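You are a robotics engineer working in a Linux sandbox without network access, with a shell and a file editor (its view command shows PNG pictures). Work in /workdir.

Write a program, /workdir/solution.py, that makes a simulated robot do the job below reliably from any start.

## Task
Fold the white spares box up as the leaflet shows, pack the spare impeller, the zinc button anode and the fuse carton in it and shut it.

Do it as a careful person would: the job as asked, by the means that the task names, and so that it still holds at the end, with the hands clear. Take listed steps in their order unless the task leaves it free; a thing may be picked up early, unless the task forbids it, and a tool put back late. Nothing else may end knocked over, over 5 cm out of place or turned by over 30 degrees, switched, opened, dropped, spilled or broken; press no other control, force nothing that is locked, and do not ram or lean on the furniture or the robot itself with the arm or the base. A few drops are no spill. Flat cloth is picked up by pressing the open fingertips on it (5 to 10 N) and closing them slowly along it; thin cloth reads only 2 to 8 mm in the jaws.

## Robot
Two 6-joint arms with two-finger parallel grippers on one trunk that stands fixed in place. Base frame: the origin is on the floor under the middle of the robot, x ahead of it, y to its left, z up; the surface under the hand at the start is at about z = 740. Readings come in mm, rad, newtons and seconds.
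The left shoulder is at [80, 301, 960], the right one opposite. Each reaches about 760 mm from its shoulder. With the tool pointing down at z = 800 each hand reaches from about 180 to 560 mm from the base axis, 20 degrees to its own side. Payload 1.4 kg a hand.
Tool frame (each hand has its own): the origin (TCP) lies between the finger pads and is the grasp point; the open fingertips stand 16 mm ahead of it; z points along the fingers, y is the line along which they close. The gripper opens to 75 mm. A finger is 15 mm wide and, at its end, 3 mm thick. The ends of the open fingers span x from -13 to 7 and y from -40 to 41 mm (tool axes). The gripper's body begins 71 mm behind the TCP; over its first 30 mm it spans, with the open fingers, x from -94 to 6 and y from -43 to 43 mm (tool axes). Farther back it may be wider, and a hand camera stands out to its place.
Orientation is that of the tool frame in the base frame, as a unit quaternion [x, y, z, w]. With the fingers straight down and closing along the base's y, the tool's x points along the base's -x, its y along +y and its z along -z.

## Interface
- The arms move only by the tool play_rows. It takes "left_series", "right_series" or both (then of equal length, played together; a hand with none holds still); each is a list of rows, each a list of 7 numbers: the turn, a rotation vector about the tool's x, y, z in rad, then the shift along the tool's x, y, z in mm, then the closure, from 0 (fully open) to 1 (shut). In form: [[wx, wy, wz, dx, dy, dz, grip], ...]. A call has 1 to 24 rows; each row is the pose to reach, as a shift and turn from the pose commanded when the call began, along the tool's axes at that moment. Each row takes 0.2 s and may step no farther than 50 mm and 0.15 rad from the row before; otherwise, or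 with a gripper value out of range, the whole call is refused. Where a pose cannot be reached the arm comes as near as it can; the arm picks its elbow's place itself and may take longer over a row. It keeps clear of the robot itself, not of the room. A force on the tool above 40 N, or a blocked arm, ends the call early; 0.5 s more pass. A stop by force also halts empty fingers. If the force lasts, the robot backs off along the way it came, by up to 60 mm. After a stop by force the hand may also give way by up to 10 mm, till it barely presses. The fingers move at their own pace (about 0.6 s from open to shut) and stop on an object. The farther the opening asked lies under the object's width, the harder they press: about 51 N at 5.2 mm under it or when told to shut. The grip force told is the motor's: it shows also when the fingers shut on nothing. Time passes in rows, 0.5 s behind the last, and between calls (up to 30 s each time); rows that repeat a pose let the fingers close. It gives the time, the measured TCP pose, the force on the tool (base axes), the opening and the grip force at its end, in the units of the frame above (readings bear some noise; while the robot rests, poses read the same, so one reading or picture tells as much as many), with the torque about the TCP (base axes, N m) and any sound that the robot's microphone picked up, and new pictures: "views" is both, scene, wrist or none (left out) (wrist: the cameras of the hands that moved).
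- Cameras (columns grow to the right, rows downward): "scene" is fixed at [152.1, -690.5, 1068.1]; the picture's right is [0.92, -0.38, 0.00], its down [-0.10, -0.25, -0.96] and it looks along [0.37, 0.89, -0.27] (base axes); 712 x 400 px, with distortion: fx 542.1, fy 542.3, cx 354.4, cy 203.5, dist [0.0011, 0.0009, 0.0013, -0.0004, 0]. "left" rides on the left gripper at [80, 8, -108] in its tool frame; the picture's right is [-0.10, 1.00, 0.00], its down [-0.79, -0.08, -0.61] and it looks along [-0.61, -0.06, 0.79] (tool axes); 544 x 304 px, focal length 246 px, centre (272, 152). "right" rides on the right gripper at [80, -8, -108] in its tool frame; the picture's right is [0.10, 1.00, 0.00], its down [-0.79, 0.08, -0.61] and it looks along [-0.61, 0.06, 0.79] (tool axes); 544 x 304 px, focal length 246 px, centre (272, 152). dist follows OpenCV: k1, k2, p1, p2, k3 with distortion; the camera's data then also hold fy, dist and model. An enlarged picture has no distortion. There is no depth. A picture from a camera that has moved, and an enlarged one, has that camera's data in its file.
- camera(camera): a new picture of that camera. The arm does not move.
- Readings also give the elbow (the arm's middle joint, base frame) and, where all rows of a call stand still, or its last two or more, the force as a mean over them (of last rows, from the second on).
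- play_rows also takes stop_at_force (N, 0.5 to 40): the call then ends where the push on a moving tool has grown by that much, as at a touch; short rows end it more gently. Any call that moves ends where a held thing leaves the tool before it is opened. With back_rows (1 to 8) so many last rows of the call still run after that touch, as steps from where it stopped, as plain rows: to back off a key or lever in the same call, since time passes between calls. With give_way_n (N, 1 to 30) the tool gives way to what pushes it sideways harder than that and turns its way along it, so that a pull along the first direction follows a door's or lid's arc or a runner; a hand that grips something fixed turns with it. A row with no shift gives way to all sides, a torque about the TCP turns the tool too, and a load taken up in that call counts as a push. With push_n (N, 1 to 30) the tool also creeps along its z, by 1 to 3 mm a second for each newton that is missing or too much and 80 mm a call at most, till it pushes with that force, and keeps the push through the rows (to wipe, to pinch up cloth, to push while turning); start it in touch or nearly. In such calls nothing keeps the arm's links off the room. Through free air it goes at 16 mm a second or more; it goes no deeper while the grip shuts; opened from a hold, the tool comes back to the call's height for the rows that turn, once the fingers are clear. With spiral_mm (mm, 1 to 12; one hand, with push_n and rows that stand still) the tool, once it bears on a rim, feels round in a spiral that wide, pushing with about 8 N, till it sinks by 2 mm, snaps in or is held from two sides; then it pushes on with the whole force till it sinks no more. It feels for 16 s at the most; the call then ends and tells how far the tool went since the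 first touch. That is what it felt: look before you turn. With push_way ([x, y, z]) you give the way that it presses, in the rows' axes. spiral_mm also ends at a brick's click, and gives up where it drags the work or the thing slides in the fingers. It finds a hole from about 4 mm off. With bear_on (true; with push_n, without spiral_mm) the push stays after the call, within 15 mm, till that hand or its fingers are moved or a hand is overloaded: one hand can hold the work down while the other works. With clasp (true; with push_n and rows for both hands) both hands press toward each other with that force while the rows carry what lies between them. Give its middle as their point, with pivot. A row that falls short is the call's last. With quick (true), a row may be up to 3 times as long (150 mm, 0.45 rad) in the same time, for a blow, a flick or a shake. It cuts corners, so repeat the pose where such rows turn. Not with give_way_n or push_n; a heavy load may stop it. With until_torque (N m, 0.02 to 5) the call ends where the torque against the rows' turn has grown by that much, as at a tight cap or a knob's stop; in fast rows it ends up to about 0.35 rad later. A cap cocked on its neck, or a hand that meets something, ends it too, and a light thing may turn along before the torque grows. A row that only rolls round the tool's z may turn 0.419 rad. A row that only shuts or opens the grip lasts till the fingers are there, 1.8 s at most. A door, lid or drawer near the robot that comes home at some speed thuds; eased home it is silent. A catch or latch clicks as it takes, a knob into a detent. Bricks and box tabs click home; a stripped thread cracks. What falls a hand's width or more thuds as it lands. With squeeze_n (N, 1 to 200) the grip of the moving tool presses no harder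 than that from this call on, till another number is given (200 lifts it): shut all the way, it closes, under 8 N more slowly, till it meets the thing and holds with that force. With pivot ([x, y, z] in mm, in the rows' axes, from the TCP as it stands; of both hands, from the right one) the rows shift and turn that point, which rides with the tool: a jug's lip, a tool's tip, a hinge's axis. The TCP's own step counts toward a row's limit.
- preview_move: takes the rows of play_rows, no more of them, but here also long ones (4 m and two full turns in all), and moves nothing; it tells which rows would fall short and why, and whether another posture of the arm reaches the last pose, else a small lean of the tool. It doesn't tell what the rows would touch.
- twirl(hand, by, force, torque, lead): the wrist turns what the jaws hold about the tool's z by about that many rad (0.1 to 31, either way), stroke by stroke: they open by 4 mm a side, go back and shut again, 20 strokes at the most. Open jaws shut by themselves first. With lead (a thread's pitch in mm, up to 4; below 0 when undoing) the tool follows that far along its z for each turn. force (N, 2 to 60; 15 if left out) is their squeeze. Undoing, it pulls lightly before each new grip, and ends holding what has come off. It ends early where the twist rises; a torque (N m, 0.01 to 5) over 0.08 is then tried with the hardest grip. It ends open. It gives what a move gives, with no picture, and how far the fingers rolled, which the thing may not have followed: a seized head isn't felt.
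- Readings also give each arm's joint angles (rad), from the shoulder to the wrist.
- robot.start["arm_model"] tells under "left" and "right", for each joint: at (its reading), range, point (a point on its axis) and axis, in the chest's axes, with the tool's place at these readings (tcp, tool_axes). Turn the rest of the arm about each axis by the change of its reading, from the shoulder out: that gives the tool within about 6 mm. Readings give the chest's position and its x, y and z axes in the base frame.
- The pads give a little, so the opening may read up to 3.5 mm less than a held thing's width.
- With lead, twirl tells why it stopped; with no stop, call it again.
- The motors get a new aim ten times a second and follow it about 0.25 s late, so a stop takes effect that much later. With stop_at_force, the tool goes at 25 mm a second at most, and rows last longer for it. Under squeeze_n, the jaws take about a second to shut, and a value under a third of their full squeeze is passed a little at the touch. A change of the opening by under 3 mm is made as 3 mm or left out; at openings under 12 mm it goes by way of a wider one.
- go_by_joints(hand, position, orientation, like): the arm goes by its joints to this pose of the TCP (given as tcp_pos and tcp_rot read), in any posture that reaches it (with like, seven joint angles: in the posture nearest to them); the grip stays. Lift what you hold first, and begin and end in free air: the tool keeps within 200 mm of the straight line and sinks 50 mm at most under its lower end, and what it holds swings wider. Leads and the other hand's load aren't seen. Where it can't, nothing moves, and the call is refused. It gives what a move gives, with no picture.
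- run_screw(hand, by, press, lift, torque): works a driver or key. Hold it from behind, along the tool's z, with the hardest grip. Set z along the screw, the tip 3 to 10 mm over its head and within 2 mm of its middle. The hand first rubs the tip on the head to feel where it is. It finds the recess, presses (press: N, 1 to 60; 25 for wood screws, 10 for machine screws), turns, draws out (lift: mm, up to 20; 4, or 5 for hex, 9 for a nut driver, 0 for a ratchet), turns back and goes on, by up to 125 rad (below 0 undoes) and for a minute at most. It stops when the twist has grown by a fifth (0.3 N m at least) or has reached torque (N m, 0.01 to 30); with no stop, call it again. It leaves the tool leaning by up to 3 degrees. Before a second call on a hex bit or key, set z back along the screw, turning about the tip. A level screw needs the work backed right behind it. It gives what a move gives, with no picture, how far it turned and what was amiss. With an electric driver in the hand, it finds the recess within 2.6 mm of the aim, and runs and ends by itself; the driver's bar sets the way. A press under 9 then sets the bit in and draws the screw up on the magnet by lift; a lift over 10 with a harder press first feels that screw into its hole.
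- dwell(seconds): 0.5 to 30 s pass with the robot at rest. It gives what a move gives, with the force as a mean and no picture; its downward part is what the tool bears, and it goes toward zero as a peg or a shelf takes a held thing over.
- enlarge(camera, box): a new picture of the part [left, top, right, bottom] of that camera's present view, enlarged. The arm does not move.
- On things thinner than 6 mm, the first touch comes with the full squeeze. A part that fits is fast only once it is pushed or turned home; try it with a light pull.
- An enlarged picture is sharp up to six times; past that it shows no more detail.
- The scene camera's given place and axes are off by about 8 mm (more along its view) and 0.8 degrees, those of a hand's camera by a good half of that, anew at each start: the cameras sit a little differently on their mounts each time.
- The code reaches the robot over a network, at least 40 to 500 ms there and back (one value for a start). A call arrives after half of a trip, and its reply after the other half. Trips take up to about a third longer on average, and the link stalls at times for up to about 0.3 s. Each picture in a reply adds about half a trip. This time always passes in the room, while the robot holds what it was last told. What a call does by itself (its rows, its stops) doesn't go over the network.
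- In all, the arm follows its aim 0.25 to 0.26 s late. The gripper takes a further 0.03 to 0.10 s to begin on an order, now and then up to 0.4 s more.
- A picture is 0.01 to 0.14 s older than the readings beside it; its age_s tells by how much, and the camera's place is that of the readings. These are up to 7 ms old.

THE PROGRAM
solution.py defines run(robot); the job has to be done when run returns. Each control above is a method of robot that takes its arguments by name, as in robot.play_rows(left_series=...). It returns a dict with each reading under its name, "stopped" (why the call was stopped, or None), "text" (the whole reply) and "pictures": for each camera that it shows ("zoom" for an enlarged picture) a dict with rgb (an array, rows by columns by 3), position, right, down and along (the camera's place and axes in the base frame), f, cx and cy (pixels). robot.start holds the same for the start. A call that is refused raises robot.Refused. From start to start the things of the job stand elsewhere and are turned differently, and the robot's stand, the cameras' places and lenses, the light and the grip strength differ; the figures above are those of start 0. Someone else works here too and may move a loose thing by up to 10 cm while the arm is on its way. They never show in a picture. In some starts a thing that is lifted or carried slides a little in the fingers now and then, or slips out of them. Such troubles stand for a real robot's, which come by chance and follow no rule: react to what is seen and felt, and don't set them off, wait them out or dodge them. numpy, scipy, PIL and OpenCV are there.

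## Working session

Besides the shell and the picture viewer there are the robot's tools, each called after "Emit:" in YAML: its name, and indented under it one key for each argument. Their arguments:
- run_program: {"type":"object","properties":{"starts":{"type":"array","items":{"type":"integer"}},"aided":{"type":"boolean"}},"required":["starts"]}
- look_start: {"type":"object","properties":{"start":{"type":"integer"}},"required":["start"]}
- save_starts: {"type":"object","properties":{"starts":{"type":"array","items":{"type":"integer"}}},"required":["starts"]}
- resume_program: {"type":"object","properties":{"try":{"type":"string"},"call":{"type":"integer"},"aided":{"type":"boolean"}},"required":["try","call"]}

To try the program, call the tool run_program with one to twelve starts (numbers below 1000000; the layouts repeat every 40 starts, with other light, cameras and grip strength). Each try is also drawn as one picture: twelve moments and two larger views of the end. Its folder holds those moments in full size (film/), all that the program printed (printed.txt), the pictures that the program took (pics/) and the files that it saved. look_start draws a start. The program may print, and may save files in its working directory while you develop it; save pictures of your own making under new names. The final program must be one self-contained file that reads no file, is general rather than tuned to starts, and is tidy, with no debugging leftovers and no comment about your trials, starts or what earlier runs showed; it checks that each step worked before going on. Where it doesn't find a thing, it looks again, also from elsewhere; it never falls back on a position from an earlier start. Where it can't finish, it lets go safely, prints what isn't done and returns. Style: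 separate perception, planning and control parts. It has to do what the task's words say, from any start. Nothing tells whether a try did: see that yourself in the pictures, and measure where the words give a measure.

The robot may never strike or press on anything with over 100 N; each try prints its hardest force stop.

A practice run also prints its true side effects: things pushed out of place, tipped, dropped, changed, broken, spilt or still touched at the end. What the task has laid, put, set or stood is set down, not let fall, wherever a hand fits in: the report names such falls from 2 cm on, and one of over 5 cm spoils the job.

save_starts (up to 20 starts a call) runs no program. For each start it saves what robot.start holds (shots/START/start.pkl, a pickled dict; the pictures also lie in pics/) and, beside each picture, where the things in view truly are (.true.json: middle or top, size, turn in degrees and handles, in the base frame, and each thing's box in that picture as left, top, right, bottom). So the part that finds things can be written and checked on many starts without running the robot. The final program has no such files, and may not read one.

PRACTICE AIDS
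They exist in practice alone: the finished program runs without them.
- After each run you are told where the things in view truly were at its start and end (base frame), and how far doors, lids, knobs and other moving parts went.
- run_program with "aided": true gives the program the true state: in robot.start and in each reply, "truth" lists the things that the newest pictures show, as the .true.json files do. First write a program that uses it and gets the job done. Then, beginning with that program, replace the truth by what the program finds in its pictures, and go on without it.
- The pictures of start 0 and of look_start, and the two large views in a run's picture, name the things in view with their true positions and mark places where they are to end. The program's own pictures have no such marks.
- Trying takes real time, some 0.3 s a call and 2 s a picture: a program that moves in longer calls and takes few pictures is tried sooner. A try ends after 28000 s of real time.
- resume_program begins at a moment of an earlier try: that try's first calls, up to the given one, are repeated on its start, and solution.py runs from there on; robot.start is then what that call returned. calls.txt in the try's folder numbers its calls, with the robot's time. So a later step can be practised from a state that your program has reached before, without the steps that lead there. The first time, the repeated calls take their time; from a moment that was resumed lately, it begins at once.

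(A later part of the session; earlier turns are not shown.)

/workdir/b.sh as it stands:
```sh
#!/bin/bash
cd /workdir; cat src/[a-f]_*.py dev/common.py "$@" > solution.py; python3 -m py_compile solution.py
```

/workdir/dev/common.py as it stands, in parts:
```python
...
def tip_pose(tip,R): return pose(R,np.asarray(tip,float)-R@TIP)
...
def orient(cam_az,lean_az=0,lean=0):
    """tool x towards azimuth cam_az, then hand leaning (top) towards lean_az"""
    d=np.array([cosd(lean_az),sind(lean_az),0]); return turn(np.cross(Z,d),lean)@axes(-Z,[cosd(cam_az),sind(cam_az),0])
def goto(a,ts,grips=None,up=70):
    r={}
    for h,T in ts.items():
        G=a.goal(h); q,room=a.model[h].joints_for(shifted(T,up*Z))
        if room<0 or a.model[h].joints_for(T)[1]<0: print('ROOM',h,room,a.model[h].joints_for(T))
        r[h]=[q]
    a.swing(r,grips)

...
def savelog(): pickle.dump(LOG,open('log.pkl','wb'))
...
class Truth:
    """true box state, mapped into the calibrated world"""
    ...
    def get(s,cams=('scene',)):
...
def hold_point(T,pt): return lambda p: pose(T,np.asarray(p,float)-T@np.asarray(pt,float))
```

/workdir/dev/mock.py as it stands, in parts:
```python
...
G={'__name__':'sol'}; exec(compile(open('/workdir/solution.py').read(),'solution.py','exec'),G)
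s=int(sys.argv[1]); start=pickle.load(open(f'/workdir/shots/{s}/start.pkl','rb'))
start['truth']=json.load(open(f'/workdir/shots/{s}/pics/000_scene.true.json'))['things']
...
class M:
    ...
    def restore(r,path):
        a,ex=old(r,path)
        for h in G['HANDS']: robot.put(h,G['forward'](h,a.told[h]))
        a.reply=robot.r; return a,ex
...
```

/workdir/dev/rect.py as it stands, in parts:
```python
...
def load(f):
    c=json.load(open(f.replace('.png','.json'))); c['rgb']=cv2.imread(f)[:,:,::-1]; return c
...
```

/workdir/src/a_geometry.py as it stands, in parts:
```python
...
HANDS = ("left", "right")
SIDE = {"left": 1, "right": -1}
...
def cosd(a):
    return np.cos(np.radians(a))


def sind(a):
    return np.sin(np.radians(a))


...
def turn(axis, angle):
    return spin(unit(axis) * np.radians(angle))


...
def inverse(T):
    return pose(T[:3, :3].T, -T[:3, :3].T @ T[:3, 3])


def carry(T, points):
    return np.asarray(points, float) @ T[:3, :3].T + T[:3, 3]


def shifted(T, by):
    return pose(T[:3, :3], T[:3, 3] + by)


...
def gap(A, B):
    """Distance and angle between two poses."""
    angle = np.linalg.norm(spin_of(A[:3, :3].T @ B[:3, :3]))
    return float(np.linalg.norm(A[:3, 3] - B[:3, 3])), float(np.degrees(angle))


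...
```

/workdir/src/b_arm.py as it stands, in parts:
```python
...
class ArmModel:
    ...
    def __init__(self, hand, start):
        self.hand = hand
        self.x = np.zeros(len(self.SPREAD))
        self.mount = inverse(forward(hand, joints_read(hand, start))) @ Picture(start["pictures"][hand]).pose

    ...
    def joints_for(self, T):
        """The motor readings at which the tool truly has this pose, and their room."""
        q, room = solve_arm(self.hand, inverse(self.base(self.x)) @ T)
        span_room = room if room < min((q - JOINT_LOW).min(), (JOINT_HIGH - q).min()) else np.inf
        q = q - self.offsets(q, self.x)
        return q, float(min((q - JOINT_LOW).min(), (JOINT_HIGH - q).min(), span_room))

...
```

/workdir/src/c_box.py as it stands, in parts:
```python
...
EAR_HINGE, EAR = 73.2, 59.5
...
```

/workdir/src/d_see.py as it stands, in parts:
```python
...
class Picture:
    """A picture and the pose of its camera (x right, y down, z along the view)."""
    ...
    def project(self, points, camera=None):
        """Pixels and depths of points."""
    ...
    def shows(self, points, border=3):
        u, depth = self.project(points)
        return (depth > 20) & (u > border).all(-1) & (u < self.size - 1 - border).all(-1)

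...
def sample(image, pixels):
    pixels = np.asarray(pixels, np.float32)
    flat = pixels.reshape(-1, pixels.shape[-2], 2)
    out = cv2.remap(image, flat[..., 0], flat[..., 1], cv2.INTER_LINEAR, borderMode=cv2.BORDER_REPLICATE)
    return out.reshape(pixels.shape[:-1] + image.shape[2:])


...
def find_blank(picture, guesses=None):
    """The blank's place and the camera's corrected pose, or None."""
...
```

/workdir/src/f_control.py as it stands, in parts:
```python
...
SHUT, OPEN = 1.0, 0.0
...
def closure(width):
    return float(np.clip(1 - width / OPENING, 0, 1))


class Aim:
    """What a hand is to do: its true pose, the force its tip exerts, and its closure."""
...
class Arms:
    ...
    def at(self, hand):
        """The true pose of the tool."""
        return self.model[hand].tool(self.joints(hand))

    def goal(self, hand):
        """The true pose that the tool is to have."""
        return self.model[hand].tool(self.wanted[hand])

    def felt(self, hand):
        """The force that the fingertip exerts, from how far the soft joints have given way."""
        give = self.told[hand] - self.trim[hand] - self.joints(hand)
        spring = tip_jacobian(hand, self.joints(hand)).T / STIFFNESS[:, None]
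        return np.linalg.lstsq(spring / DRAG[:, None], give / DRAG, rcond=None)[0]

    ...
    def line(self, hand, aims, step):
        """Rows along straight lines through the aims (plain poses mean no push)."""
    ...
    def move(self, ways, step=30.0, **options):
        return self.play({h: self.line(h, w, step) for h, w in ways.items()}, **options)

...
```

```bash
cd /workdir && cat > dev/e3.py <<'E'
def run(robot):
    a,ex=restore(robot,'/workdir/runs/007_start35/cal.pkl'); B=ex['B']; t=Truth(a,B)
    H=tip_pose(carry(B,[-30,55,3]),orient(-110,-100,35))
    goto(a,{'right':H},{h:SHUT for h in HANDS})
    a.move({'right':[shifted(H,8*Z)]})
    a.move({'right':[H,Aim(H,-12*Z)]},step=5)
    for name,R,grip,pt,push,top in(('pad',turn(Y,5)@orient(90,90,0),closure(30),[0,15,16],2,35),('edge',turn(Y,5)@orient(180,90,0),closure(30),[6.5,0,16],2,35)):
        B=t.get().B; print(name,R[:,1])
        pt=np.array(pt,float); pt[1]*=np.sign(R[0,1])
        f=hold_point(R,pt)
        def P(r,ang,y=-50): return f(carry(B,[-96.5-r*cosd(ang),y,0.0+r*sind(ang)]))
        def F(ang,n,k): return B[:3,:3]@(n*np.array([cosd(ang),0,-sind(ang)])+k*np.array([sind(ang),0,cosd(ang)]))
        def rep(s): t.get(('left',)); print(s,carry(inverse(B)@a.at('left'),pt),a.felt('left')@B[:3,:3],t.ang.get('side-'),t.T.get('',{}).get('tilt'))
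        goto(a,{'left':P(62,0)},{'left':grip},up=30)
        a.move({'left':[shifted(P(60,0),8*Z)]}); rep('over')
        a.move({'left':[Aim(P(60,0),-2*Z)]},step=4); rep('down')
        a.move({'left':[Aim(P(53,0),F(0,1,-1.5)),Aim(P(53,0),F(0,push+1,-1.5))]},step=4); rep('push')
        for k in (0,1.5,3,5,7,10,14,18,24,30):
            a.move({'left':[Aim(P(53,k),F(k,push,0.5))]},step=8); rep(k)
        a.move({'left':[P(53,top),P(68,top)]},step=8); rep('off')
    savelog()
E
./b.sh dev/e3.py && python3 dev/mock.py 35 | grep -E "MOCK|ROOM|Error"
```

```text
ROOM left -0.18829619848187804 (array([-0.4,  1.5,  0.2,  1.5, -0. , -0.3]), -0.16205655788004264)
```

Emit:
resume_program:
  try: "007_start35"
  call: 47
  aided: true

```text
start 35: the program ran to its end; ended at 162 s after 65 calls; force stops 0; side effects: spares box is still touched; picture: runs/013_start35/film.png
truly, at the start (base frame, mm): white spares box middle [354.0, 55.0, 741.0], turned -178.0 degrees; spare impeller middle [314.0, 360.0, 751.0], turned 137.0 degrees; white spares box inside top [354.0, 53.0, 743.0], turned -178.0 degrees; zinc button anode middle [408.0, 293.0, 750.0], turned 128.0 degrees; fuse carton middle [422.0, -425.0, 750.0], turned 141.0 degrees; white spares box right back ear middle [234.0, -52.0, 741.0], turned to 0.0 degrees (shut 90.0, open 0.0); white spares box right lid wing middle [248.0, -153.0, 741.0], turned to 0.0 degrees (shut 90.0, open 0.0); white spares box back wall middle [357.0, -48.0, 741.0], turned to -0.0 degrees (shut 90.0, open 0.0); white spares box lid middle [361.0, -146.0, 741.0], turned to 0.0 degrees (shut 90.0, open 0.0); white spares box right side middle [231.0, 51.0, 741.0], turned to -0.0 degrees (shut 90.0, open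 0.0); white spares box inner wall middle [348.0, 217.0, 741.0], turned to -0.0 degrees (shut 90.0, open 0.0); white spares box wall top middle [349.0, 188.0, 741.0], turned to -0.0 degrees (shut 90.0, open 0.0); white spares box front wall middle [350.0, 158.0, 741.0], turned to -0.0 degrees (shut 90.0, open 0.0); white spares box right front ear middle [227.0, 153.0, 741.0], turned to -0.0 degrees (shut 90.0, open 0.0); white spares box lid flap middle [364.0, -240.0, 741.0], turned to 0.0 degrees (shut 90.0, open 0.0); white spares box left back ear middle [480.0, -43.0, 741.0], turned to 0.0 degrees (shut 90.0, open 0.0)
truly, at the end (base frame, mm): white spares box middle [354.0, 55.0, 741.0], turned -178.0 degrees; spare impeller middle [314.0, 360.0, 751.0], turned 137.0 degrees; white spares box inside top [354.0, 53.0, 743.0], turned -178.0 degrees; zinc button anode middle [408.0, 293.0, 750.0], turned 128.0 degrees; fuse carton middle [422.0, -425.0, 750.0], turned 141.0 degrees; white spares box back wall middle [357.0, -48.0, 741.0], turned to 0.1 degrees (shut 90.0, open 0.0); white spares box left front ear middle [473.0, 162.0, 742.0], turned to 0.0 degrees (shut 90.0, open 0.0); white spares box left side middle [477.0, 59.0, 741.0], turned to 0.1 degrees (shut 90.0, open 0.0); white spares box left back ear middle [480.0, -43.0, 742.0], turned to 0.1 degrees (shut 90.0, open 0.0); white spares box lid middle [361.0, -146.0, 742.0], turned to -0.1 degrees (shut 90.0, open 0.0); white spares box front wall middle [350.0, 158.0, 742.0], turned to -0.0 degrees (shut 90.0, open 0.0); white spares box left lid wing middle [473.0, -145.0, 742.0], turned to 0.0 degrees (shut 90.0, open 0.0); white spares box right side middle [231.0, 51.0, 742.0], turned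 to 0.1 degrees (shut 90.0, open 0.0); white spares box wall top middle [349.0, 188.0, 742.0], turned to -0.0 degrees (shut 90.0, open 0.0); white spares box inner wall middle [348.0, 218.0, 742.0], turned to -0.0 degrees (shut 90.0, open 0.0); white spares box right lid wing middle [249.0, -153.0, 742.0], turned to -0.0 degrees (shut 90.0, open 0.0)
truly, parts that move: white spares box right back ear turns from 90 (shut) to 0 (open) degrees: 0 at the start, 0 to 0.1 on the way, 0.1 at the end; white spares box right lid wing turns from 90 (shut) to 0 (open) degrees: 0 at the start, 0 to 0 on the way, -0 at the end; white spares box back wall turns from 90 (shut) to 0 (open) degrees: -0 at the start, -0 to 0.1 on the way, 0.1 at the end; white spares box lid turns from 90 (shut) to 0 (open) degrees: 0 at the start, -0.1 to 0 on the way, -0.1 at the end; white spares box right side turns from 90 (shut) to 0 (open) degrees: -0 at the start, -0 to 0.1 on the way, 0.1 at the end; white spares box inner wall turns from 90 (shut) to 0 (open) degrees: -0 at the start, -0 to -0 on the way, -0 at the end; white spares box wall top turns from 90 (shut) to 0 (open) degrees: -0 at the start, -0 to -0 on the way, -0 at the end; white spares box front wall turns from 90 (shut) to 0 (open) degrees: -0 at the start, -0 to -0 on the way, -0 at the end
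pad [ 1.  -0.  -0.1]
over [-154.4  -48.     6.7] [ 0.1 -0.1 -1.1] 0.0 0
down [-152.6  -48.2   -1.4] [ 0.  -0.2 -2.5] 0.0 0
push [-145.9  -47.9   -1.4] [ 2.8 -0.  -0.4] 0.1 0
0 [-146.5  -48.    -0.4] [ 1.8 -0.   1.4] 0.2 0
1.5 [-147.  -48.    3.] [ 2.  -0.1  1.1] 3.2 0
3 [-138.   -50.3    6.1] [ 0.5  0.1 -0.1] 1.2 0
5 [-134.5  -51.9    5.6] [0.2 0.4 0.8] 1.2 0
7 [-134.1  -52.2    5.7] [0.3 0.4 1.2] 1.2 0
10 [-130.7  -52.6    7.8] [0.4 0.3 1.8] 1.2 0
14 [-128.   -53.5    9.1] [0.2 0.3 1.6] 1.2 0
18 [-127.9  -52.5   12.8] [0.2 0.2 1.1] 1.2 0
24 [-127.   -51.9   17.7] [0.2 0.2 0.8] 1.2 0
30 [-125.1  -53.    21.1] [0.2 0.4 1. ] 1.2 0
off [-151.7  -50.1   38.7] [ 0.2 -0.4  0.5] 1.2 0
edge [ 0.  1. -0.]
ROOM left -0.18737164756603533 (array([-0.4,  1.5,  0.2,  1.5, -0. , -0.3]), -0.1611276191910747)
over [-145.4  -54.4    9. ] [ 0.4 -0.1 -0.6] 1.2 0
down [-143.   -53.8    1.2] [ 0.7 -0.7  2.2] 0.0 0
push [-132.6  -53.8    3.6] [ 2.1 -0.1  0.2] 0.0 0
0 [-127.6  -54.2    0.6] [-0.   0.1  0.6] -0.0 0
1.5 [-124.7  -55.2    1.3] [-0.5  0.2  1.7] 0.0 0
3 [-125.2  -54.     4.2] [-0.5  0.2  1.3] 0.0 0
5 [-126.5  -53.4    7.8] [-0.3  0.1  0.7] 0.0 0
7 [-127.2  -52.7   11.3] [-0.1  0.   0.4] 0.0 0
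10 [-126.9  -53.2   11. ] [-0.1 -0.   1.8] 0.1 0
14 [-128.   -52.7   15.4] [ 0.3 -0.2  2.5] 0.1 0
18 [-128.3  -52.5   17.5] [ 0.1 -0.   1.5] 0.1 0
24 [-128.7  -51.3   20.8] [-0.1  0.1  0.9] 0.1 0
30 [-130.5  -50.    27.4] [0.  0.1 0.1] 0.1 0
off [-139.3  -55.9   37.1] [-0.1 -0.6  2.9] 0.1 0
```

```bash
cd /workdir && cat > dev/e3.py <<'E'
def lift(a,t,h,edge,out,lean,push,down,heights,names,roll=0,grip=30):
    B=t.get().B; n=B[:3,:3]@np.array([*out,0.]); az=np.degrees(np.arctan2(n[1],n[0]))
    best=None
    for s in(90,-90):
        R=turn(np.cross(Z,n),lean)@orient(az+s); pt=np.array([0,grip/2*np.sign(R[:,1]@n),16]); f=hold_point(R,pt)
        room=a.model[h].joints_for(f(carry(B,[*edge,0])))[1]
        if best is None or room>best[0]: best=room,R,pt,f
    room,R,pt,f=best; print('LIFT',h,edge,lean,push,'room %.2f'%room)
    def P(d,z): return f(carry(B,[*edge,z])+d*n)
    def rep(s):
        t.get((h,)); p=carry(a.at(h),pt)-carry(B,[*edge,0]); F=a.felt(h)
        print(' ',s,'d%.1f z%.1f N%.1f V%.1f'%(p@n,p[2],-F@n,F[2]),[t.ang.get(k) if k in t.fresh else None for k in names],t.T.get('',{}).get('tilt'))
    if gap(a.goal(h),P(8,8))[0]>60 or gap(a.goal(h),P(8,8))[1]>20: goto(a,{h:P(10,0)},{h:closure(grip)},up=40)
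    a.move({h:[P(10,12),P(9,3),Aim(P(9,0),-down*Z)]},step=5)
    a.move({h:[Aim(P(0,0),-down*Z-n),Aim(P(0,0),-down*Z-(push+.5*down)*n)]},step=4); rep('push')
    for z in heights:
        a.move({h:[Aim(P(0,z),-push*n+0.5*Z)]},step=3); rep(z)
    a.move({h:[P(0,z),P(15,z)]},step=8); rep('off')
def run(robot):
    a,ex=restore(robot,'/workdir/runs/007_start35/cal.pkl'); B=ex['B']; t=Truth(a,B)
    H=tip_pose(carry(B,[-30,45,3]),orient(-110,-100,35))
    goto(a,{'right':H},{h:SHUT for h in HANDS})
    a.move({'right':[shifted(H,8*Z)]})
    a.move({'right':[H,Aim(H,-12*Z)]},step=5)
    for lean in(45,5,30):
        lift(a,t,'left',(-120,-133),(0,-1),lean,2,2,(3,7,12,20),('front ear-','side-'))
    a.move({'left':[shifted(a.goal('left'),40*Z)]})
    for lean in(5,35):
        lift(a,t,'left',(0,-188),(0,-1),lean,2,2,(3,7,12,20,30),('front','top','inner'))
    savelog()
E
./b.sh dev/e3.py && python3 dev/mock.py 35 | grep -E "MOCK|ROOM|Error|LIFT"
```

```text
LIFT left (-120, -133) 45 2 room 0.76
LIFT left (-120, -133) 5 2 room 0.73
LIFT left (-120, -133) 30 2 room 0.87
LIFT left (0, -188) 5 2 room 0.97
LIFT left (0, -188) 35 2 room 0.94
```

Emit:
resume_program:
  try: "007_start35"
  call: 47
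  aided: true

```text
start 35: the program ran to its end; ended at 189 s after 84 calls; force stops 0; side effects: spares box is still touched; picture: runs/014_start35/film.png
truly, at the start (base frame, mm): white spares box middle [354.0, 55.0, 741.0], turned -178.0 degrees; spare impeller middle [314.0, 360.0, 751.0], turned 137.0 degrees; white spares box inside top [354.0, 53.0, 743.0], turned -178.0 degrees; zinc button anode middle [408.0, 293.0, 750.0], turned 128.0 degrees; fuse carton middle [422.0, -425.0, 750.0], turned 141.0 degrees; white spares box right back ear middle [234.0, -52.0, 741.0], turned to 0.0 degrees (shut 90.0, open 0.0); white spares box right lid wing middle [248.0, -153.0, 741.0], turned to 0.0 degrees (shut 90.0, open 0.0); white spares box back wall middle [357.0, -48.0, 741.0], turned to -0.0 degrees (shut 90.0, open 0.0); white spares box lid middle [361.0, -146.0, 741.0], turned to 0.0 degrees (shut 90.0, open 0.0); white spares box right side middle [231.0, 51.0, 741.0], turned to -0.0 degrees (shut 90.0, open 0.0); white spares box inner wall middle [348.0, 217.0, 741.0], turned to -0.0 degrees (shut 90.0, open 0.0); white spares box wall top middle [349.0, 188.0, 741.0], turned to -0.0 degrees (shut 90.0, open 0.0); white spares box front wall middle [350.0, 158.0, 741.0], turned to -0.0 degrees (shut 90.0, open 0.0); white spares box right front ear middle [227.0, 153.0, 741.0], turned to -0.0 degrees (shut 90.0, open 0.0); white spares box lid flap middle [364.0, -240.0, 741.0], turned to 0.0 degrees (shut 90.0, open 0.0); white spares box left back ear middle [480.0, -43.0, 741.0], turned to 0.0 degrees (shut 90.0, open 0.0)
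truly, at the end (base frame, mm): white spares box middle [354.0, 55.0, 741.0], turned -178.0 degrees; spare impeller middle [314.0, 360.0, 751.0], turned 137.0 degrees; white spares box inside top [354.0, 53.0, 743.0], turned -178.0 degrees; zinc button anode middle [443.0, 370.0, 750.0], turned 125.0 degrees; fuse carton middle [422.0, -425.0, 750.0], turned 141.0 degrees; white spares box back wall middle [357.0, -48.0, 741.0], turned to 0.1 degrees (shut 90.0, open 0.0); white spares box inner wall middle [349.0, 217.0, 742.0], turned to 0.7 degrees (shut 90.0, open 0.0); white spares box wall top middle [350.0, 188.0, 742.0], turned to 0.7 degrees (shut 90.0, open 0.0); white spares box front wall middle [350.0, 158.0, 742.0], turned to 0.1 degrees (shut 90.0, open 0.0); white spares box left back ear middle [480.0, -44.0, 742.0], turned to 0.1 degrees (shut 90.0, open 0.0); white spares box left side middle [477.0, 59.0, 742.0], turned to 0.1 degrees (shut 90.0, open 0.0); white spares box lid middle [360.0, -146.0, 742.0], turned to -0.0 degrees (shut 90.0, open 0.0); white spares box right side middle [231.0, 51.0, 742.0], turned to 0.1 degrees (shut 90.0, open 0.0); white spares box left front ear middle [473.0, 161.0, 742.0], turned to -0.0 degrees (shut 90.0, open 0.0); white spares box right front ear middle [228.0, 153.0, 742.0], turned to -0.0 degrees (shut 90.0, open 0.0); white spares box left lid wing middle [473.0, -146.0, 741.0], turned to 0.0 degrees (shut 90.0, open 0.0)
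truly, parts that move: white spares box right back ear turns from 90 (shut) to 0 (open) degrees: 0 at the start, 0 to 0.1 on the way, 0.1 at the end; white spares box right lid wing turns from 90 (shut) to 0 (open) degrees: 0 at the start, 0 to 0 on the way, -0 at the end; white spares box back wall turns from 90 (shut) to 0 (open) degrees: -0 at the start, -0 to 0.1 on the way, 0.1 at the end; white spares box lid turns from 90 (shut) to 0 (open) degrees: 0 at the start, -0.1 to 0 on the way, -0 at the end; white spares box right side turns from 90 (shut) to 0 (open) degrees: -0 at the start, -0 to 0.1 on the way, 0.1 at the end; white spares box inner wall turns from 90 (shut) to 0 (open) degrees: -0 at the start, -0 to 3.2 on the way, 0.7 at the end; white spares box wall top turns from 90 (shut) to 0 (open) degrees: -0 at the start, -0 to 3.8 on the way, 0.7 at the end; white spares box front wall turns from 90 (shut) to 0 (open) degrees: -0 at the start, -0 to 8.1 on the way, 0.1 at the end
LIFT left (-120, -133) 45 2 room 0.76
  push d-2.3 z1.0 N2.6 V-1.3 [0.4, 0.1] 0
  3 d-3.5 z4.6 N1.3 V1.2 [-0.0, 0.1] 0
  7 d-8.6 z10.2 N-0.0 V1.4 [-0.0, 0.1] 0
  12 d-7.6 z16.0 N0.5 V0.5 [-0.0, 0.1] 0
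  20 d-9.8 z24.6 N-0.3 V0.9 [-0.0, 0.1] 0
  off d14.6 z21.7 N-0.3 V-0.2 [-0.0, 0.1] 0
LIFT left (-120, -133) 5 2 room 0.73
  push d-2.6 z-1.4 N2.6 V-2.3 [0.0, 0.0] 0
  3 d-2.0 z4.1 N1.6 V1.4 [3.7, 0.0] 0
  7 d-2.1 z8.4 N1.5 V1.5 [7.8, 0.0] 0
  12 d-8.2 z14.7 N0.5 V0.7 [-0.0, 0.0] 0
  20 d-9.5 z22.5 N0.2 V1.4 [-0.0, 0.0] 0
  off d15.6 z18.9 N-0.2 V0.4 [-0.0, 0.0] 0
LIFT left (-120, -133) 30 2 room 0.87
  push d-2.3 z0.2 N3.4 V-3.2 [-0.0, 0.1] 0
  3 d-3.6 z4.9 N1.5 V0.0 [-0.0, 0.0] 0
  7 d-10.6 z12.2 N0.1 V0.9 [-0.0, 0.0] 0
  12 d-10.5 z16.8 N0.1 V1.0 [-0.0, 0.0] 0
  20 d-10.7 z24.4 N-0.1 V1.1 [-0.0, 0.0] 0
  off d13.7 z24.0 N-0.5 V0.3 [-0.0, 0.0] 0
LIFT left (0, -188) 5 2 room 0.97
  push d-2.4 z-0.3 N2.5 V-2.8 [-0.0, -0.0, 0.0] 0
  3 d-1.8 z3.3 N1.4 V2.3 [1.5, 0.1, 0.0] 0
  7 d-1.7 z8.2 N1.5 V2.1 [3.1, 1.1, 0.8] 0
  12 d-5.9 z13.2 N0.4 V1.6 [0.4, 1.3, 1.2] 0
  20 d-8.2 z22.4 N0.1 V1.6 [0.4, 1.3, 1.2] 0
  30 d-7.5 z31.9 N0.1 V1.6 [0.4, 1.3, 1.2] 0
  off d16.3 z30.1 N-0.2 V0.6 [0.4, 1.3, 1.2] 0
LIFT left (0, -188) 35 2 room 0.94
  push d-3.1 z1.9 N2.6 V-1.5 [0.7, 1.2, 1.2] 0
  3 d-3.2 z4.6 N1.4 V1.3 [2.1, 1.2, 1.2] 0
  7 d-3.5 z9.2 N1.3 V1.3 [4.1, 1.7, 1.3] 0
  12 d-4.2 z15.2 N0.9 V1.4 [6.2, 2.8, 2.3] 0
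  20 d-4.3 z21.6 N0.5 V2.2 [8.1, 3.8, 3.2] 0
  30 d-6.6 z34.6 N0.5 V0.7 [0.1, 0.7, 0.7] 0
  off d15.2 z29.8 N-0.6 V0.5 [0.1, 0.7, 0.7] 0
```

```bash
cd /workdir
cat > dev/e3.py <<'E'
def lift(a,t,h,edge,out,L,lean,push,down,angs,names,kv=0.06,grip=30):
    B=t.get().B; n=B[:3,:3]@np.array([*out,0.]); az=np.degrees(np.arctan2(n[1],n[0]))
    best=None
    for s in(90,-90):
        R=turn(np.cross(Z,n),lean)@orient(az+s); pt=np.array([0,grip/2*np.sign(R[:,1]@n),16]); f=hold_point(R,pt)
        room=a.model[h].joints_for(f(carry(B,[*edge,0])))[1]
        if best is None or room>best[0]: best=room,R,pt,f
    room,R,pt,f=best; print('LIFT',h,edge,lean,push,'room %.2f'%room)
    def P(d,z): return f(carry(B,[*edge,z])+d*n)
    def rep(s):
        t.get((h,)); p=carry(a.at(h),pt)-carry(B,[*edge,0]); F=a.felt(h)
        print(' ',s,'d%.1f z%.1f r%.1f a%.1f N%.1f V%.1f'%(p@n,p[2],np.hypot(p@n+L,p[2]),np.degrees(np.arctan2(p[2],p@n+L)),-F@n,F[2]),[t.ang.get(k) if k in t.fresh else None for k in names],t.T.get('',{}).get('tilt'))
    if gap(a.goal(h),P(8,8))[0]>60 or gap(a.goal(h),P(8,8))[1]>20: goto(a,{h:P(10,0)},{h:closure(grip)},up=40)
    a.move({h:[P(10,12),P(9,3),Aim(P(9,0),-down*Z)]},step=5)
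    a.move({h:[Aim(P(0,0),-down*Z-n),Aim(P(0,0),-down*Z-(push+.5*down)*n)]},step=4); rep('push')
    for k in angs:
        r=cosd(k)*n+sind(k)*Z; tt=-sind(k)*n+cosd(k)*Z
        a.move({h:[Aim(P((L-2)*cosd(k)-L,L*sind(k)),-push*r+min(kv*k,1.5)*tt)]},step=3); rep(k)
    a.move({h:[P(L*cosd(k)-L,L*sind(k)),P(15,L*sind(k)+10)]},step=8); rep('off')
def run(robot):
    a,ex=restore(robot,'/workdir/runs/007_start35/cal.pkl'); B=ex['B']; t=Truth(a,B)
    H=tip_pose(carry(B,[-60,25,3]),orient(-110,-100,35))
    goto(a,{'right':H},{h:SHUT for h in HANDS})
    a.move({'right':[shifted(H,8*Z)]})
    a.move({'right':[H,Aim(H,-12*Z)]},step=5)
    for lean,push in((3,3),(3,5)):
        lift(a,t,'left',(-120,-133),(0,-1),59.8,lean,push,2,(4,8,12,16,20,25,30,40,50),('front ear-','side-'))
    savelog()
E
./b.sh dev/e3.py && python3 dev/mock.py 35 | grep -E "MOCK|ROOM|Error|LIFT"
```

```text
LIFT left (-120, -133) 3 3 room 0.71
LIFT left (-120, -133) 3 5 room 0.71
```

Emit:
resume_program:
  try: "007_start35"
  call: 47
  aided: true

```text
start 35: the program ran to its end; ended at 160 s after 54 calls; force stops 0; side effects: spares box is still touched; picture: runs/015_start35/film.png
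truly, at the start (base frame, mm): white spares box middle [354.0, 55.0, 741.0], turned -178.0 degrees; spare impeller middle [314.0, 360.0, 751.0], turned 137.0 degrees; white spares box inside top [354.0, 53.0, 743.0], turned -178.0 degrees; zinc button anode middle [408.0, 293.0, 750.0], turned 128.0 degrees; fuse carton middle [422.0, -425.0, 750.0], turned 141.0 degrees; white spares box right back ear middle [234.0, -52.0, 741.0], turned to 0.0 degrees (shut 90.0, open 0.0); white spares box right lid wing middle [248.0, -153.0, 741.0], turned to 0.0 degrees (shut 90.0, open 0.0); white spares box back wall middle [357.0, -48.0, 741.0], turned to -0.0 degrees (shut 90.0, open 0.0); white spares box lid middle [361.0, -146.0, 741.0], turned to 0.0 degrees (shut 90.0, open 0.0); white spares box right side middle [231.0, 51.0, 741.0], turned to -0.0 degrees (shut 90.0, open 0.0); white spares box inner wall middle [348.0, 217.0, 741.0], turned to -0.0 degrees (shut 90.0, open 0.0); white spares box wall top middle [349.0, 188.0, 741.0], turned to -0.0 degrees (shut 90.0, open 0.0); white spares box front wall middle [350.0, 158.0, 741.0], turned to -0.0 degrees (shut 90.0, open 0.0); white spares box right front ear middle [227.0, 153.0, 741.0], turned to -0.0 degrees (shut 90.0, open 0.0); white spares box lid flap middle [364.0, -240.0, 741.0], turned to 0.0 degrees (shut 90.0, open 0.0); white spares box left back ear middle [480.0, -43.0, 741.0], turned to 0.0 degrees (shut 90.0, open 0.0)
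truly, at the end (base frame, mm): white spares box middle [354.0, 55.0, 741.0], turned -178.0 degrees; spare impeller middle [314.0, 360.0, 751.0], turned 137.0 degrees; white spares box inside top [354.0, 53.0, 743.0], turned -178.0 degrees; zinc button anode middle [408.0, 293.0, 750.0], turned 128.0 degrees; fuse carton middle [422.0, -425.0, 750.0], turned 141.0 degrees; white spares box left front ear middle [474.0, 161.0, 748.0], turned to 12.1 degrees (shut 90.0, open 0.0); white spares box left side middle [477.0, 59.0, 741.0], turned to 0.1 degrees (shut 90.0, open 0.0); white spares box back wall middle [357.0, -48.0, 741.0], turned to 0.1 degrees (shut 90.0, open 0.0); white spares box left back ear middle [480.0, -44.0, 742.0], turned to 0.1 degrees (shut 90.0, open 0.0); white spares box wall top middle [350.0, 188.0, 742.0], turned to -0.0 degrees (shut 90.0, open 0.0); white spares box front wall middle [351.0, 158.0, 742.0], turned to -0.0 degrees (shut 90.0, open 0.0); white spares box inner wall middle [349.0, 217.0, 742.0], turned to -0.0 degrees (shut 90.0, open 0.0); white spares box lid middle [360.0, -146.0, 742.0], turned to -0.0 degrees (shut 90.0, open 0.0); white spares box left lid wing middle [473.0, -146.0, 741.0], turned to 0.0 degrees (shut 90.0, open 0.0); white spares box right side middle [231.0, 51.0, 742.0], turned to 0.0 degrees (shut 90.0, open 0.0); white spares box right front ear middle [228.0, 153.0, 742.0], turned to -0.0 degrees (shut 90.0, open 0.0)
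truly, parts that move: white spares box right back ear turns from 90 (shut) to 0 (open) degrees: 0 at the start, 0 to 0 on the way, 0 at the end; white spares box right lid wing turns from 90 (shut) to 0 (open) degrees: 0 at the start, 0 to 0 on the way, 0 at the end; white spares box back wall turns from 90 (shut) to 0 (open) degrees: -0 at the start, -0 to 0.1 on the way, 0.1 at the end; white spares box lid turns from 90 (shut) to 0 (open) degrees: 0 at the start, 0 to 0 on the way, -0 at the end; white spares box right side turns from 90 (shut) to 0 (open) degrees: -0 at the start, -0 to -0 on the way, 0 at the end; white spares box inner wall turns from 90 (shut) to 0 (open) degrees: -0 at the start, -0 to -0 on the way, -0 at the end; white spares box wall top turns from 90 (shut) to 0 (open) degrees: -0 at the start, -0 to -0 on the way, -0 at the end; white spares box front wall turns from 90 (shut) to 0 (open) degrees: -0 at the start, -0 to -0 on the way, -0 at the end
LIFT left (-120, -133) 3 3 room 0.71
  push d-3.1 z0.1 r56.7 a0.1 N3.7 V-2.1 [-0.0, 0.0] 0
  4 d-2.9 z5.5 r57.2 a5.6 N3.2 V0.5 [4.7, 0.0] 0
  8 d-2.9 z7.8 r57.5 a7.8 N3.1 V1.3 [7.3, 0.0] 0
  12 d-4.3 z13.8 r57.2 a14.0 N3.1 V1.0 [12.1, 0.0] 0
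  16 d-4.9 z17.6 r57.7 a17.8 N3.3 V1.0 [16.2, 0.0] 0
  20 d-7.2 z22.8 r57.3 a23.4 N3.3 V0.6 [21.8, 0.0] 0
  25 d-9.2 z26.5 r57.2 a27.6 N3.5 V0.6 [26.0, 0.0] 0
  30 d-29.6 z33.6 r45.2 a48.1 N0.4 V0.6 [7.4, 0.0] 0
  40 d-35.4 z39.9 r46.8 a58.6 N0.0 V1.3 [7.4, 0.0] 0
  50 d-41.9 z48.2 r51.4 a69.6 N0.1 V-0.1 [7.4, 0.1] 0
  off d14.3 z56.2 r93.0 a37.2 N-0.2 V0.5 [7.4, 0.1] 0
LIFT left (-120, -133) 3 5 room 0.71
  push d-4.4 z-0.5 r55.4 a-0.6 N5.6 V-2.5 [-0.0, 0.0] 0
  4 d-4.0 z4.0 r56.0 a4.1 N4.8 V0.9 [3.6, 0.0] 0
  8 d-4.7 z10.0 r56.0 a10.3 N4.8 V0.5 [9.5, 0.0] 0
  12 d-5.7 z14.4 r56.0 a14.9 N4.8 V0.3 [13.1, 0.0] 0
  16 d-6.7 z17.8 r56.0 a18.5 N4.8 V0.3 [17.0, 0.0] 0
  20 d-8.2 z22.4 r56.3 a23.5 N4.9 V-0.0 [21.7, 0.0] 0
  25 d-10.3 z27.8 r56.8 a29.3 N4.9 V-0.4 [27.2, 0.0] 0
  30 d-12.7 z32.5 r57.2 a34.6 N4.8 V-0.6 [32.2, 0.0] 0
  40 d-42.6 z39.7 r43.3 a66.6 N0.6 V0.1 [12.1, 0.0] 0
  50 d-48.6 z44.6 r45.9 a75.9 N-0.0 V0.2 [12.1, 0.0] 0
  off d14.1 z54.5 r91.9 a36.4 N-0.2 V0.8 [12.1, 0.1] 0
```

```bash
cd /workdir
cat > dev/e3.py <<'E'
def lift(a,t,h,edge,out,L,lean,push,down,angs,names,kv=0.1,vmax=2,grip=40,follow=1.0,side=0):
    B=t.get().B; n=B[:3,:3]@np.array([*out,0.]); az=np.degrees(np.arctan2(n[1],n[0]))
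    best=None; ax=np.cross(Z,n)
    for s in(90,-90):
        R=turn(ax,lean)@orient(az+s,90*SIDE[h] ,0)
        if side: R=turn(n,-side*SIDE[h]*np.sign(n[0]))@R
        pt=np.array([6*np.sign(-R[2,0]) if side else 0,grip/2*np.sign(R[:,1]@n),16]); f=hold_point(R,pt)
        room=a.model[h].joints_for(f(carry(B,[*edge,0])))[1]
        if best is None or room>best[0]: best=room,R,pt,f
    room,R,pt,f=best; print('LIFT',h,edge,lean,push,'room %.2f'%room,R[:,2])
    def P(d,z,k=0): return hold_point(turn(ax,-k*follow)@R,pt)(carry(B,[*edge,z])+d*n)
    def rep(s):
        t.get((h,)); p=carry(a.at(h),pt)-carry(B,[*edge,0]); F=a.felt(h)
        print(' ',s,'d%.1f z%.1f r%.1f a%.1f N%.1f V%.1f'%(p@n,p[2],np.hypot(p@n+L,p[2]),np.degrees(np.arctan2(p[2],p@n+L)),-F@n,F[2]),[t.ang.get(k) if k in t.fresh else None for k in names],t.T.get('',{}).get('tilt'))
    if gap(a.goal(h),P(8,8))[0]>60 or gap(a.goal(h),P(8,8))[1]>20: goto(a,{h:P(10,0)},{h:closure(grip)},up=40)
    a.move({h:[P(10,12),P(9,3),Aim(P(9,0),-down*Z)]},step=5)
    a.move({h:[Aim(P(0,0),-down*Z-n),Aim(P(-2,0),-down*Z-(push)*n)]},step=4); rep('push')
    for k in angs:
        r=cosd(k)*n+sind(k)*Z; tt=-sind(k)*n+cosd(k)*Z
        a.move({h:[Aim(P((L-3)*cosd(k)-L,(L-3)*sind(k),k),-push*r+min(kv*k,vmax)*tt)]},step=3); rep(k)
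    a.move({h:[P(L*cosd(k)-L,L*sind(k),k),P((L+12)*cosd(k)-L,(L+12)*sind(k),k),P(15,L*sind(k)+30)]},step=8); rep('off')
def run(robot):
    a,ex=restore(robot,'/workdir/runs/007_start35/cal.pkl'); B=ex['B']; t=Truth(a,B)
    H=tip_pose(carry(B,[-40,45,3]),orient(-110,-100,35))
    goto(a,{'right':H},{h:SHUT for h in HANDS})
    a.move({'right':[shifted(H,8*Z)]})
    a.move({'right':[H,Aim(H,-15*Z+3*X)]},step=5)
    lift(a,t,'left',(-149.3,-40),(-1,0),52.8,8,5,2,(4,8,12,16,20,25,30,40,50),('side-',),side=20)
    lift(a,t,'left',(-149.3,-40),(-1,0),52.8,8,5,2,(4,8,12,16,20,25,30,40,50),('side-',),side=0)
    savelog()
E
./b.sh dev/e3.py && python3 dev/mock.py 35 | grep -E "MOCK|ROOM|Error|LIFT"
```

```text
LIFT left (-149.3, -40) 8 5 room 0.57 [-0.1 -0.3 -0.9]
LIFT left (-149.3, -40) 8 5 room 0.19 [-0.1 -0.  -1. ]
```

Emit:
resume_program:
  try: "007_start35"
  call: 47
  aided: true

```text
start 35: the program ran to its end; ended at 161 s after 55 calls; force stops 0; side effects: spares box is still touched; picture: runs/016_start35/film.png
truly, at the start (base frame, mm): white spares box middle [354.0, 55.0, 741.0], turned -178.0 degrees; spare impeller middle [314.0, 360.0, 751.0], turned 137.0 degrees; white spares box inside top [354.0, 53.0, 743.0], turned -178.0 degrees; zinc button anode middle [408.0, 293.0, 750.0], turned 128.0 degrees; fuse carton middle [422.0, -425.0, 750.0], turned 141.0 degrees; white spares box right back ear middle [234.0, -52.0, 741.0], turned to 0.0 degrees (shut 90.0, open 0.0); white spares box right lid wing middle [248.0, -153.0, 741.0], turned to 0.0 degrees (shut 90.0, open 0.0); white spares box back wall middle [357.0, -48.0, 741.0], turned to -0.0 degrees (shut 90.0, open 0.0); white spares box lid middle [361.0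, -146.0, 741.0], turned to 0.0 degrees (shut 90.0, open 0.0); white spares box right side middle [231.0, 51.0, 741.0], turned to -0.0 degrees (shut 90.0, open 0.0); white spares box inner wall middle [348.0, 217.0, 741.0], turned to -0.0 degrees (shut 90.0, open 0.0); white spares box wall top middle [349.0, 188.0, 741.0], turned to -0.0 degrees (shut 90.0, open 0.0); white spares box front wall middle [350.0, 158.0, 741.0], turned to -0.0 degrees (shut 90.0, open 0.0); white spares box right front ear middle [227.0, 153.0, 741.0], turned to -0.0 degrees (shut 90.0, open 0.0); white spares box lid flap middle [364.0, -240.0, 741.0], turned to 0.0 degrees (shut 90.0, open 0.0); white spares box left back ear middle [480.0, -43.0, 741.0], turned to 0.0 degrees (shut 90.0, open 0.0)
truly, at the end (base frame, mm): white spares box middle [355.0, 54.0, 741.0], turned -178.0 degrees; spare impeller middle [314.0, 360.0, 751.0], turned 137.0 degrees; white spares box inside top [355.0, 52.0, 743.0], turned -178.0 degrees; zinc button anode middle [408.0, 293.0, 750.0], turned 128.0 degrees; fuse carton middle [422.0, -425.0, 750.0], turned 141.0 degrees; white spares box left side middle [478.0, 59.0, 742.0], turned to 0.6 degrees (shut 90.0, open 0.0); white spares box back wall middle [358.0, -49.0, 741.0], turned to 0.1 degrees (shut 90.0, open 0.0); white spares box left front ear middle [474.0, 161.0, 742.0], turned to 0.1 degrees (shut 90.0, open 0.0); white spares box left back ear middle [481.0, -44.0, 742.0], turned to 0.1 degrees (shut 90.0, open 0.0); white spares box front wall middle [351.0, 157.0, 742.0], turned to 0.1 degrees (shut 90.0, open 0.0); white spares box lid middle [362.0, -147.0, 742.0], turned to -0.1 degrees (shut 90.0, open 0.0); white spares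 box wall top middle [350.0, 187.0, 742.0], turned to -0.0 degrees (shut 90.0, open 0.0); white spares box left lid wing middle [474.0, -146.0, 742.0], turned to 0.0 degrees (shut 90.0, open 0.0); white spares box right side middle [232.0, 50.0, 742.0], turned to 0.1 degrees (shut 90.0, open 0.0); white spares box inner wall middle [349.0, 217.0, 742.0], turned to -0.0 degrees (shut 90.0, open 0.0); white spares box right lid wing middle [250.0, -154.0, 742.0], turned to -0.0 degrees (shut 90.0, open 0.0)
truly, parts that move: white spares box right back ear turns from 90 (shut) to 0 (open) degrees: 0 at the start, 0 to 0.1 on the way, 0.1 at the end; white spares box right lid wing turns from 90 (shut) to 0 (open) degrees: 0 at the start, 0 to 0 on the way, -0 at the end; white spares box back wall turns from 90 (shut) to 0 (open) degrees: -0 at the start, -0 to 0.1 on the way, 0.1 at the end; white spares box lid turns from 90 (shut) to 0 (open) degrees: 0 at the start, -0.1 to 0 on the way, -0.1 at the end; white spares box right side turns from 90 (shut) to 0 (open) degrees: -0 at the start, -0 to 0.1 on the way, 0.1 at the end; white spares box inner wall turns from 90 (shut) to 0 (open) degrees: -0 at the start, -0 to -0 on the way, -0 at the end; white spares box wall top turns from 90 (shut) to 0 (open) degrees: -0 at the start, -0 to -0 on the way, -0 at the end; white spares box front wall turns from 90 (shut) to 0 (open) degrees: -0 at the start, -0 to 0.1 on the way, 0.1 at the end
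LIFT left (-149.3, -40) 8 5 room 0.57 [-0.1 -0.3 -0.9]
  push d-4.5 z-1.5 r48.3 a-1.7 N4.9 V-1.2 [0.1] 0
  4 d-11.6 z2.2 r41.3 a3.1 N3.8 V-0.3 [0.0] 0
  8 d-21.7 z2.4 r31.2 a4.4 N2.7 V-1.3 [0.0] 0
  12 d-30.8 z2.6 r22.2 a6.7 N1.8 V-1.0 [0.0] 0
  16 d-30.2 z5.6 r23.3 a13.8 N1.8 V-1.4 [0.1] 0
  20 d-32.3 z7.3 r21.8 a19.5 N1.3 V-1.9 [0.1] 0
  25 d-33.8 z10.3 r21.6 a28.6 N0.8 V-2.5 [0.1] 0
  30 d-32.8 z14.5 r24.7 a35.9 N0.3 V-2.9 [0.1] 0
  40 d-33.3 z20.7 r28.4 a46.6 N1.6 V-1.3 [0.1] 0
  50 d-32.0 z27.4 r34.5 a52.8 N3.0 V-1.1 [0.1] 0
  off d14.7 z70.0 r97.2 a46.0 N0.0 V-0.1 [0.1] 0
LIFT left (-149.3, -40) 8 5 room 0.18 [-0.1 -0.  -1. ]
  push d-3.3 z-1.1 r49.5 a-1.2 N4.8 V-1.5 [0.1] 0
  4 d-3.4 z1.8 r49.5 a2.1 N5.2 V1.4 [2.2] 0
  8 d-3.8 z4.5 r49.2 a5.2 N5.1 V1.2 [4.9] 0
  12 d-7.1 z6.8 r46.2 a8.5 N4.8 V2.2 [0.6] 0
  16 d-4.6 z12.5 r49.8 a14.5 N5.5 V3.2 [0.6] 0
  20 d1.1 z18.9 r57.1 a19.3 N6.3 V3.0 [0.6] 0
  25 d7.6 z27.2 r66.2 a24.2 N7.7 V3.6 [0.6] 0
!! 95 out of reach ['left hand out of reach, approached as far as the arm can: row 2 (row 2: the arm would meet the other arm; short by 2.0 mm and 0.087 rad)']
  30 d7.6 z27.2 r66.2 a24.2 N0.0 V0.0 [0.6] 0
!! 97 out of reach ['left hand out of reach, approached as far as the arm can: row 1 (row 1: the arm would meet the other arm; short by 7.0 mm and 0.017 rad)']
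  40 d7.6 z27.2 r66.2 a24.2 N0.0 V0.0 [0.6] 0
!! 99 out of reach ['left hand out of reach, approached as far as the arm can: row 1 (row 1: the arm would meet the other arm; short by 6.0 mm and 0.035 rad)']
  50 d7.6 z27.2 r66.2 a24.2 N0.0 V0.0 [0.6] 0
!! 101 out of reach ['left hand out of reach, approached as far as the arm can: row 1 (row 1: the arm would meet the other arm; short by 9.0 mm and 0.105 rad)']
  off d7.6 z27.2 r66.2 a24.2 N0.0 V0.0 [0.6] 0
```

```bash
cd /workdir
cat dev/rect.py; sed -n 1,12p dev/fit0.py; cat shots/0/pics/000_scene.true.json | head -c 900
```

```text
import numpy as np, cv2, json, glob
def load(f):
    c=json.load(open(f.replace('.png','.json'))); c['rgb']=cv2.imread(f)[:,:,::-1]; return c
def proj(c,P):
    d=P-np.array(c['position']); z=d@np.array(c['along'])
    return c['cx']+c['f']*(d@np.array(c['right']))/z, c['cy']+c.get('fy',c['f'])*(d@np.array(c['down']))/z
if __name__=='__main__':
    import sys
    ox,oy,yaw=map(float,sys.argv[1:4])
    a=np.radians(yaw);S=3.5
    ys,xs=np.meshgrid(np.arange(-200,330,1/S),np.arange(-160,160,1/S))
    P=np.stack([ox+np.cos(a)*xs-np.sin(a)*ys,oy+np.sin(a)*xs+np.cos(a)*ys,0*xs+742.7],-1)
    out=np.zeros(xs.shape+(3,),np.uint8)
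    for f in sorted(glob.glob('runs/004_start14/pics/*zoom.png')):
        c=load(f);u,v=proj(c,P); m=(u>2)&(u<709)&(v>2)&(v<395)
        im=cv2.remap(c['rgb'],u.astype('f4'),v.astype('f4'),cv2.INTER_CUBIC); out[m]=im[m]
    cv2.imwrite('pics/blank_raw.png',out[:,:,::-1])
    o=out.copy()
    for x in range(-150,151,50):
        cv2.line(o,(0,int((x+160)*S)),(o.shape[1],int((x+160)*S)),(255,0,0),1); cv2.putText(o,str(x),(0,int((x+160)*S)),0,.5,(255,255,0))
    for y in (-188,-136.4,-129.6,-76.6,0,76.6,129.7,272.7,316.7):
        cv2.line(o,(int((y+200)*S),0),(int((y+200)*S),o.shape[0]),(255,0,0),1)
    cv2.imwrite('pics/a.png',o[:,:,::-1])
    g=out.astype(int); m=((g[...,2]>g[...,0]-5)&(g[...,1]>105)).astype('u1')
    cs,_=cv2.findContours(m,cv2.RETR_LIST,cv2.CHAIN_APPROX_NONE)
    for c in cs:
        if cv2.contourArea(c)>800:
            p=cv2.approxPolyDP(c,2.2,True)[:,0]/S+[-200,-160]
            print([(round(float(q[1]),1),round(float(q[0]),1)) for q in p])
import numpy as np, cv2, pickle, json
from scipy.spatial.transform import Rotation as Rot
HALF=[(0,-188),(36,-188),(37.5,-191),(68.5,-191),(70,-188),(90.5,-188),(93.5,-131),(97.8,-130.5),(100,-133),(137.5,-133),(147.5,-113.5),(147.5,-73.5),(149.3,-73.5),(149.3,73.5),(147.5,73.5),(147.5,113),(137.5,133),(100,133),(99,137),(110,144),(119,153),(128,167),(136.7,185),(136.7,248),(92.5,265.5),(92.5,272.7),(87,273.5),(75.2,316.7),(0,316.7)]
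def outline(step=4.):
    P=[];N=[]
    for sx in(1,-1):
        for a,b in zip(HALF[:-1],HALF[1:]):
            a=np.array(a,float);b=np.array(b,float);L=np.linalg.norm(b-a)
            if L<10 or (abs(a[0]-100)<1 and abs(b[0]-99)<1): continue
            d=(b-a)/L
            for t in np.linspace(3,L-3,max(2,int((L-6)/step)+1)):
                q=a+d*t;P.append([sx*q[0],q[1],3]);N.append([sx*d[1],-d[0],0])
{"time_s": 0.0, "things": [{"name": "white spares box", "centre": [339.0, 159.0, 741.0], "size": [193.0, 153.0, 3.0], "yaw": -164.0, "tilt": 0, "foot_top_z": [740.0, 743.0], "box": [195, 233, 339, 286]}, {"name": "spare impeller", "centre": [280.0, 553.0, 751.0], "size": [51.0, 51.0, 22.0], "yaw": 15.0, "tilt": 0, "foot_top_z": [740.0, 762.0], "box": [190, 192, 212, 206]}, {"name": "white spares box inside", "top": [339.0, 157.0, 743.0], "size": [166.0, 116.0], "yaw": -164.0}, {"name": "zinc button anode", "centre": [557.0, 515.0, 750.0], "size": [48.0, 48.0, 20.0], "yaw": -74.0, "tilt": 0, "foot_top_z": [740.0, 760.0], "box": [311, 186, 330, 199]}, {"name": "fuse carton", "centre": [620.0, -159.0, 750.0], "size": [75.0, 45.0, 20.0], "yaw": 25.0, "tilt": 0, "foot_top_z": [740.0, 760.0], "box": [495, 281, 551, 322]}, {"name": "white spares box right back ear", "centre": [249.0, 26.0, 741.
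```

```bash
cd /workdir && cat > dev/lib.py <<'E'
import sys,pickle,json,glob,os,numpy as np,cv2
_G={'__name__':'sol'}; exec(compile(''.join(open(f).read() for f in sorted(glob.glob('/workdir/src/[a-f]_*.py'))),'src','exec'),_G); globals().update({k:v for k,v in _G.items() if not k.startswith('__')})
np.set_printoptions(precision=2,suppress=True,linewidth=200)
def start(s): return pickle.load(open(f'/workdir/shots/{s}/start.pkl','rb'))
def things(s):
    T={}
    for f in glob.glob(f'/workdir/shots/{s}/pics/*.true.json'):
        for t in json.load(open(f))['things']: T[t['name'].replace('white spares box','').strip()]=t
    return T
def loadpic(f):
    c=json.load(open(f.replace('.png','.json'))); c['rgb']=cv2.imread(f)[:,:,::-1]; return Picture(c)
E
cat > dev/top.py <<'E'
from lib import *
out=[]
for s in map(int,sys.argv[1:]):
    p=Picture(start(s)['pictures']['scene']); B,cam=find_blank(p); p.pose=cam
    k=3.0; xs,ys=np.meshgrid(np.arange(900,0,-k),np.arange(750,-750,-k),indexing='ij')
    P=np.stack([xs,ys,0*xs+740],-1); im=sample(p.rgb,p.project(P)[0]).copy(); im[~p.shows(P)]=0
    px=lambda x,y:(int((750-y)/k),int((900-x)/k))
    for x in(163,350,500): cv2.line(im,px(x,435),px(x,-435),(255,0,0),1)
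    for n,t in things(s).items():
        if n in('spare impeller','zinc button anode','fuse carton'): cv2.circle(im,px(*t['centre'][:2]),9,(0,255,0),1)
    cv2.putText(im,str(s),(5,20),0,.7,(255,255,0),2); out.append(im)
while len(out)%3: out.append(0*out[0])
cv2.imwrite('/tmp/m.png',np.vstack([np.hstack(out[i:i+3]) for i in range(0,len(out),3)])[:,:,::-1])
E
cd dev && python3 top.py 0 7 14 15 19 20 28 29 35 30 3 12
```

```text
(no output)
```

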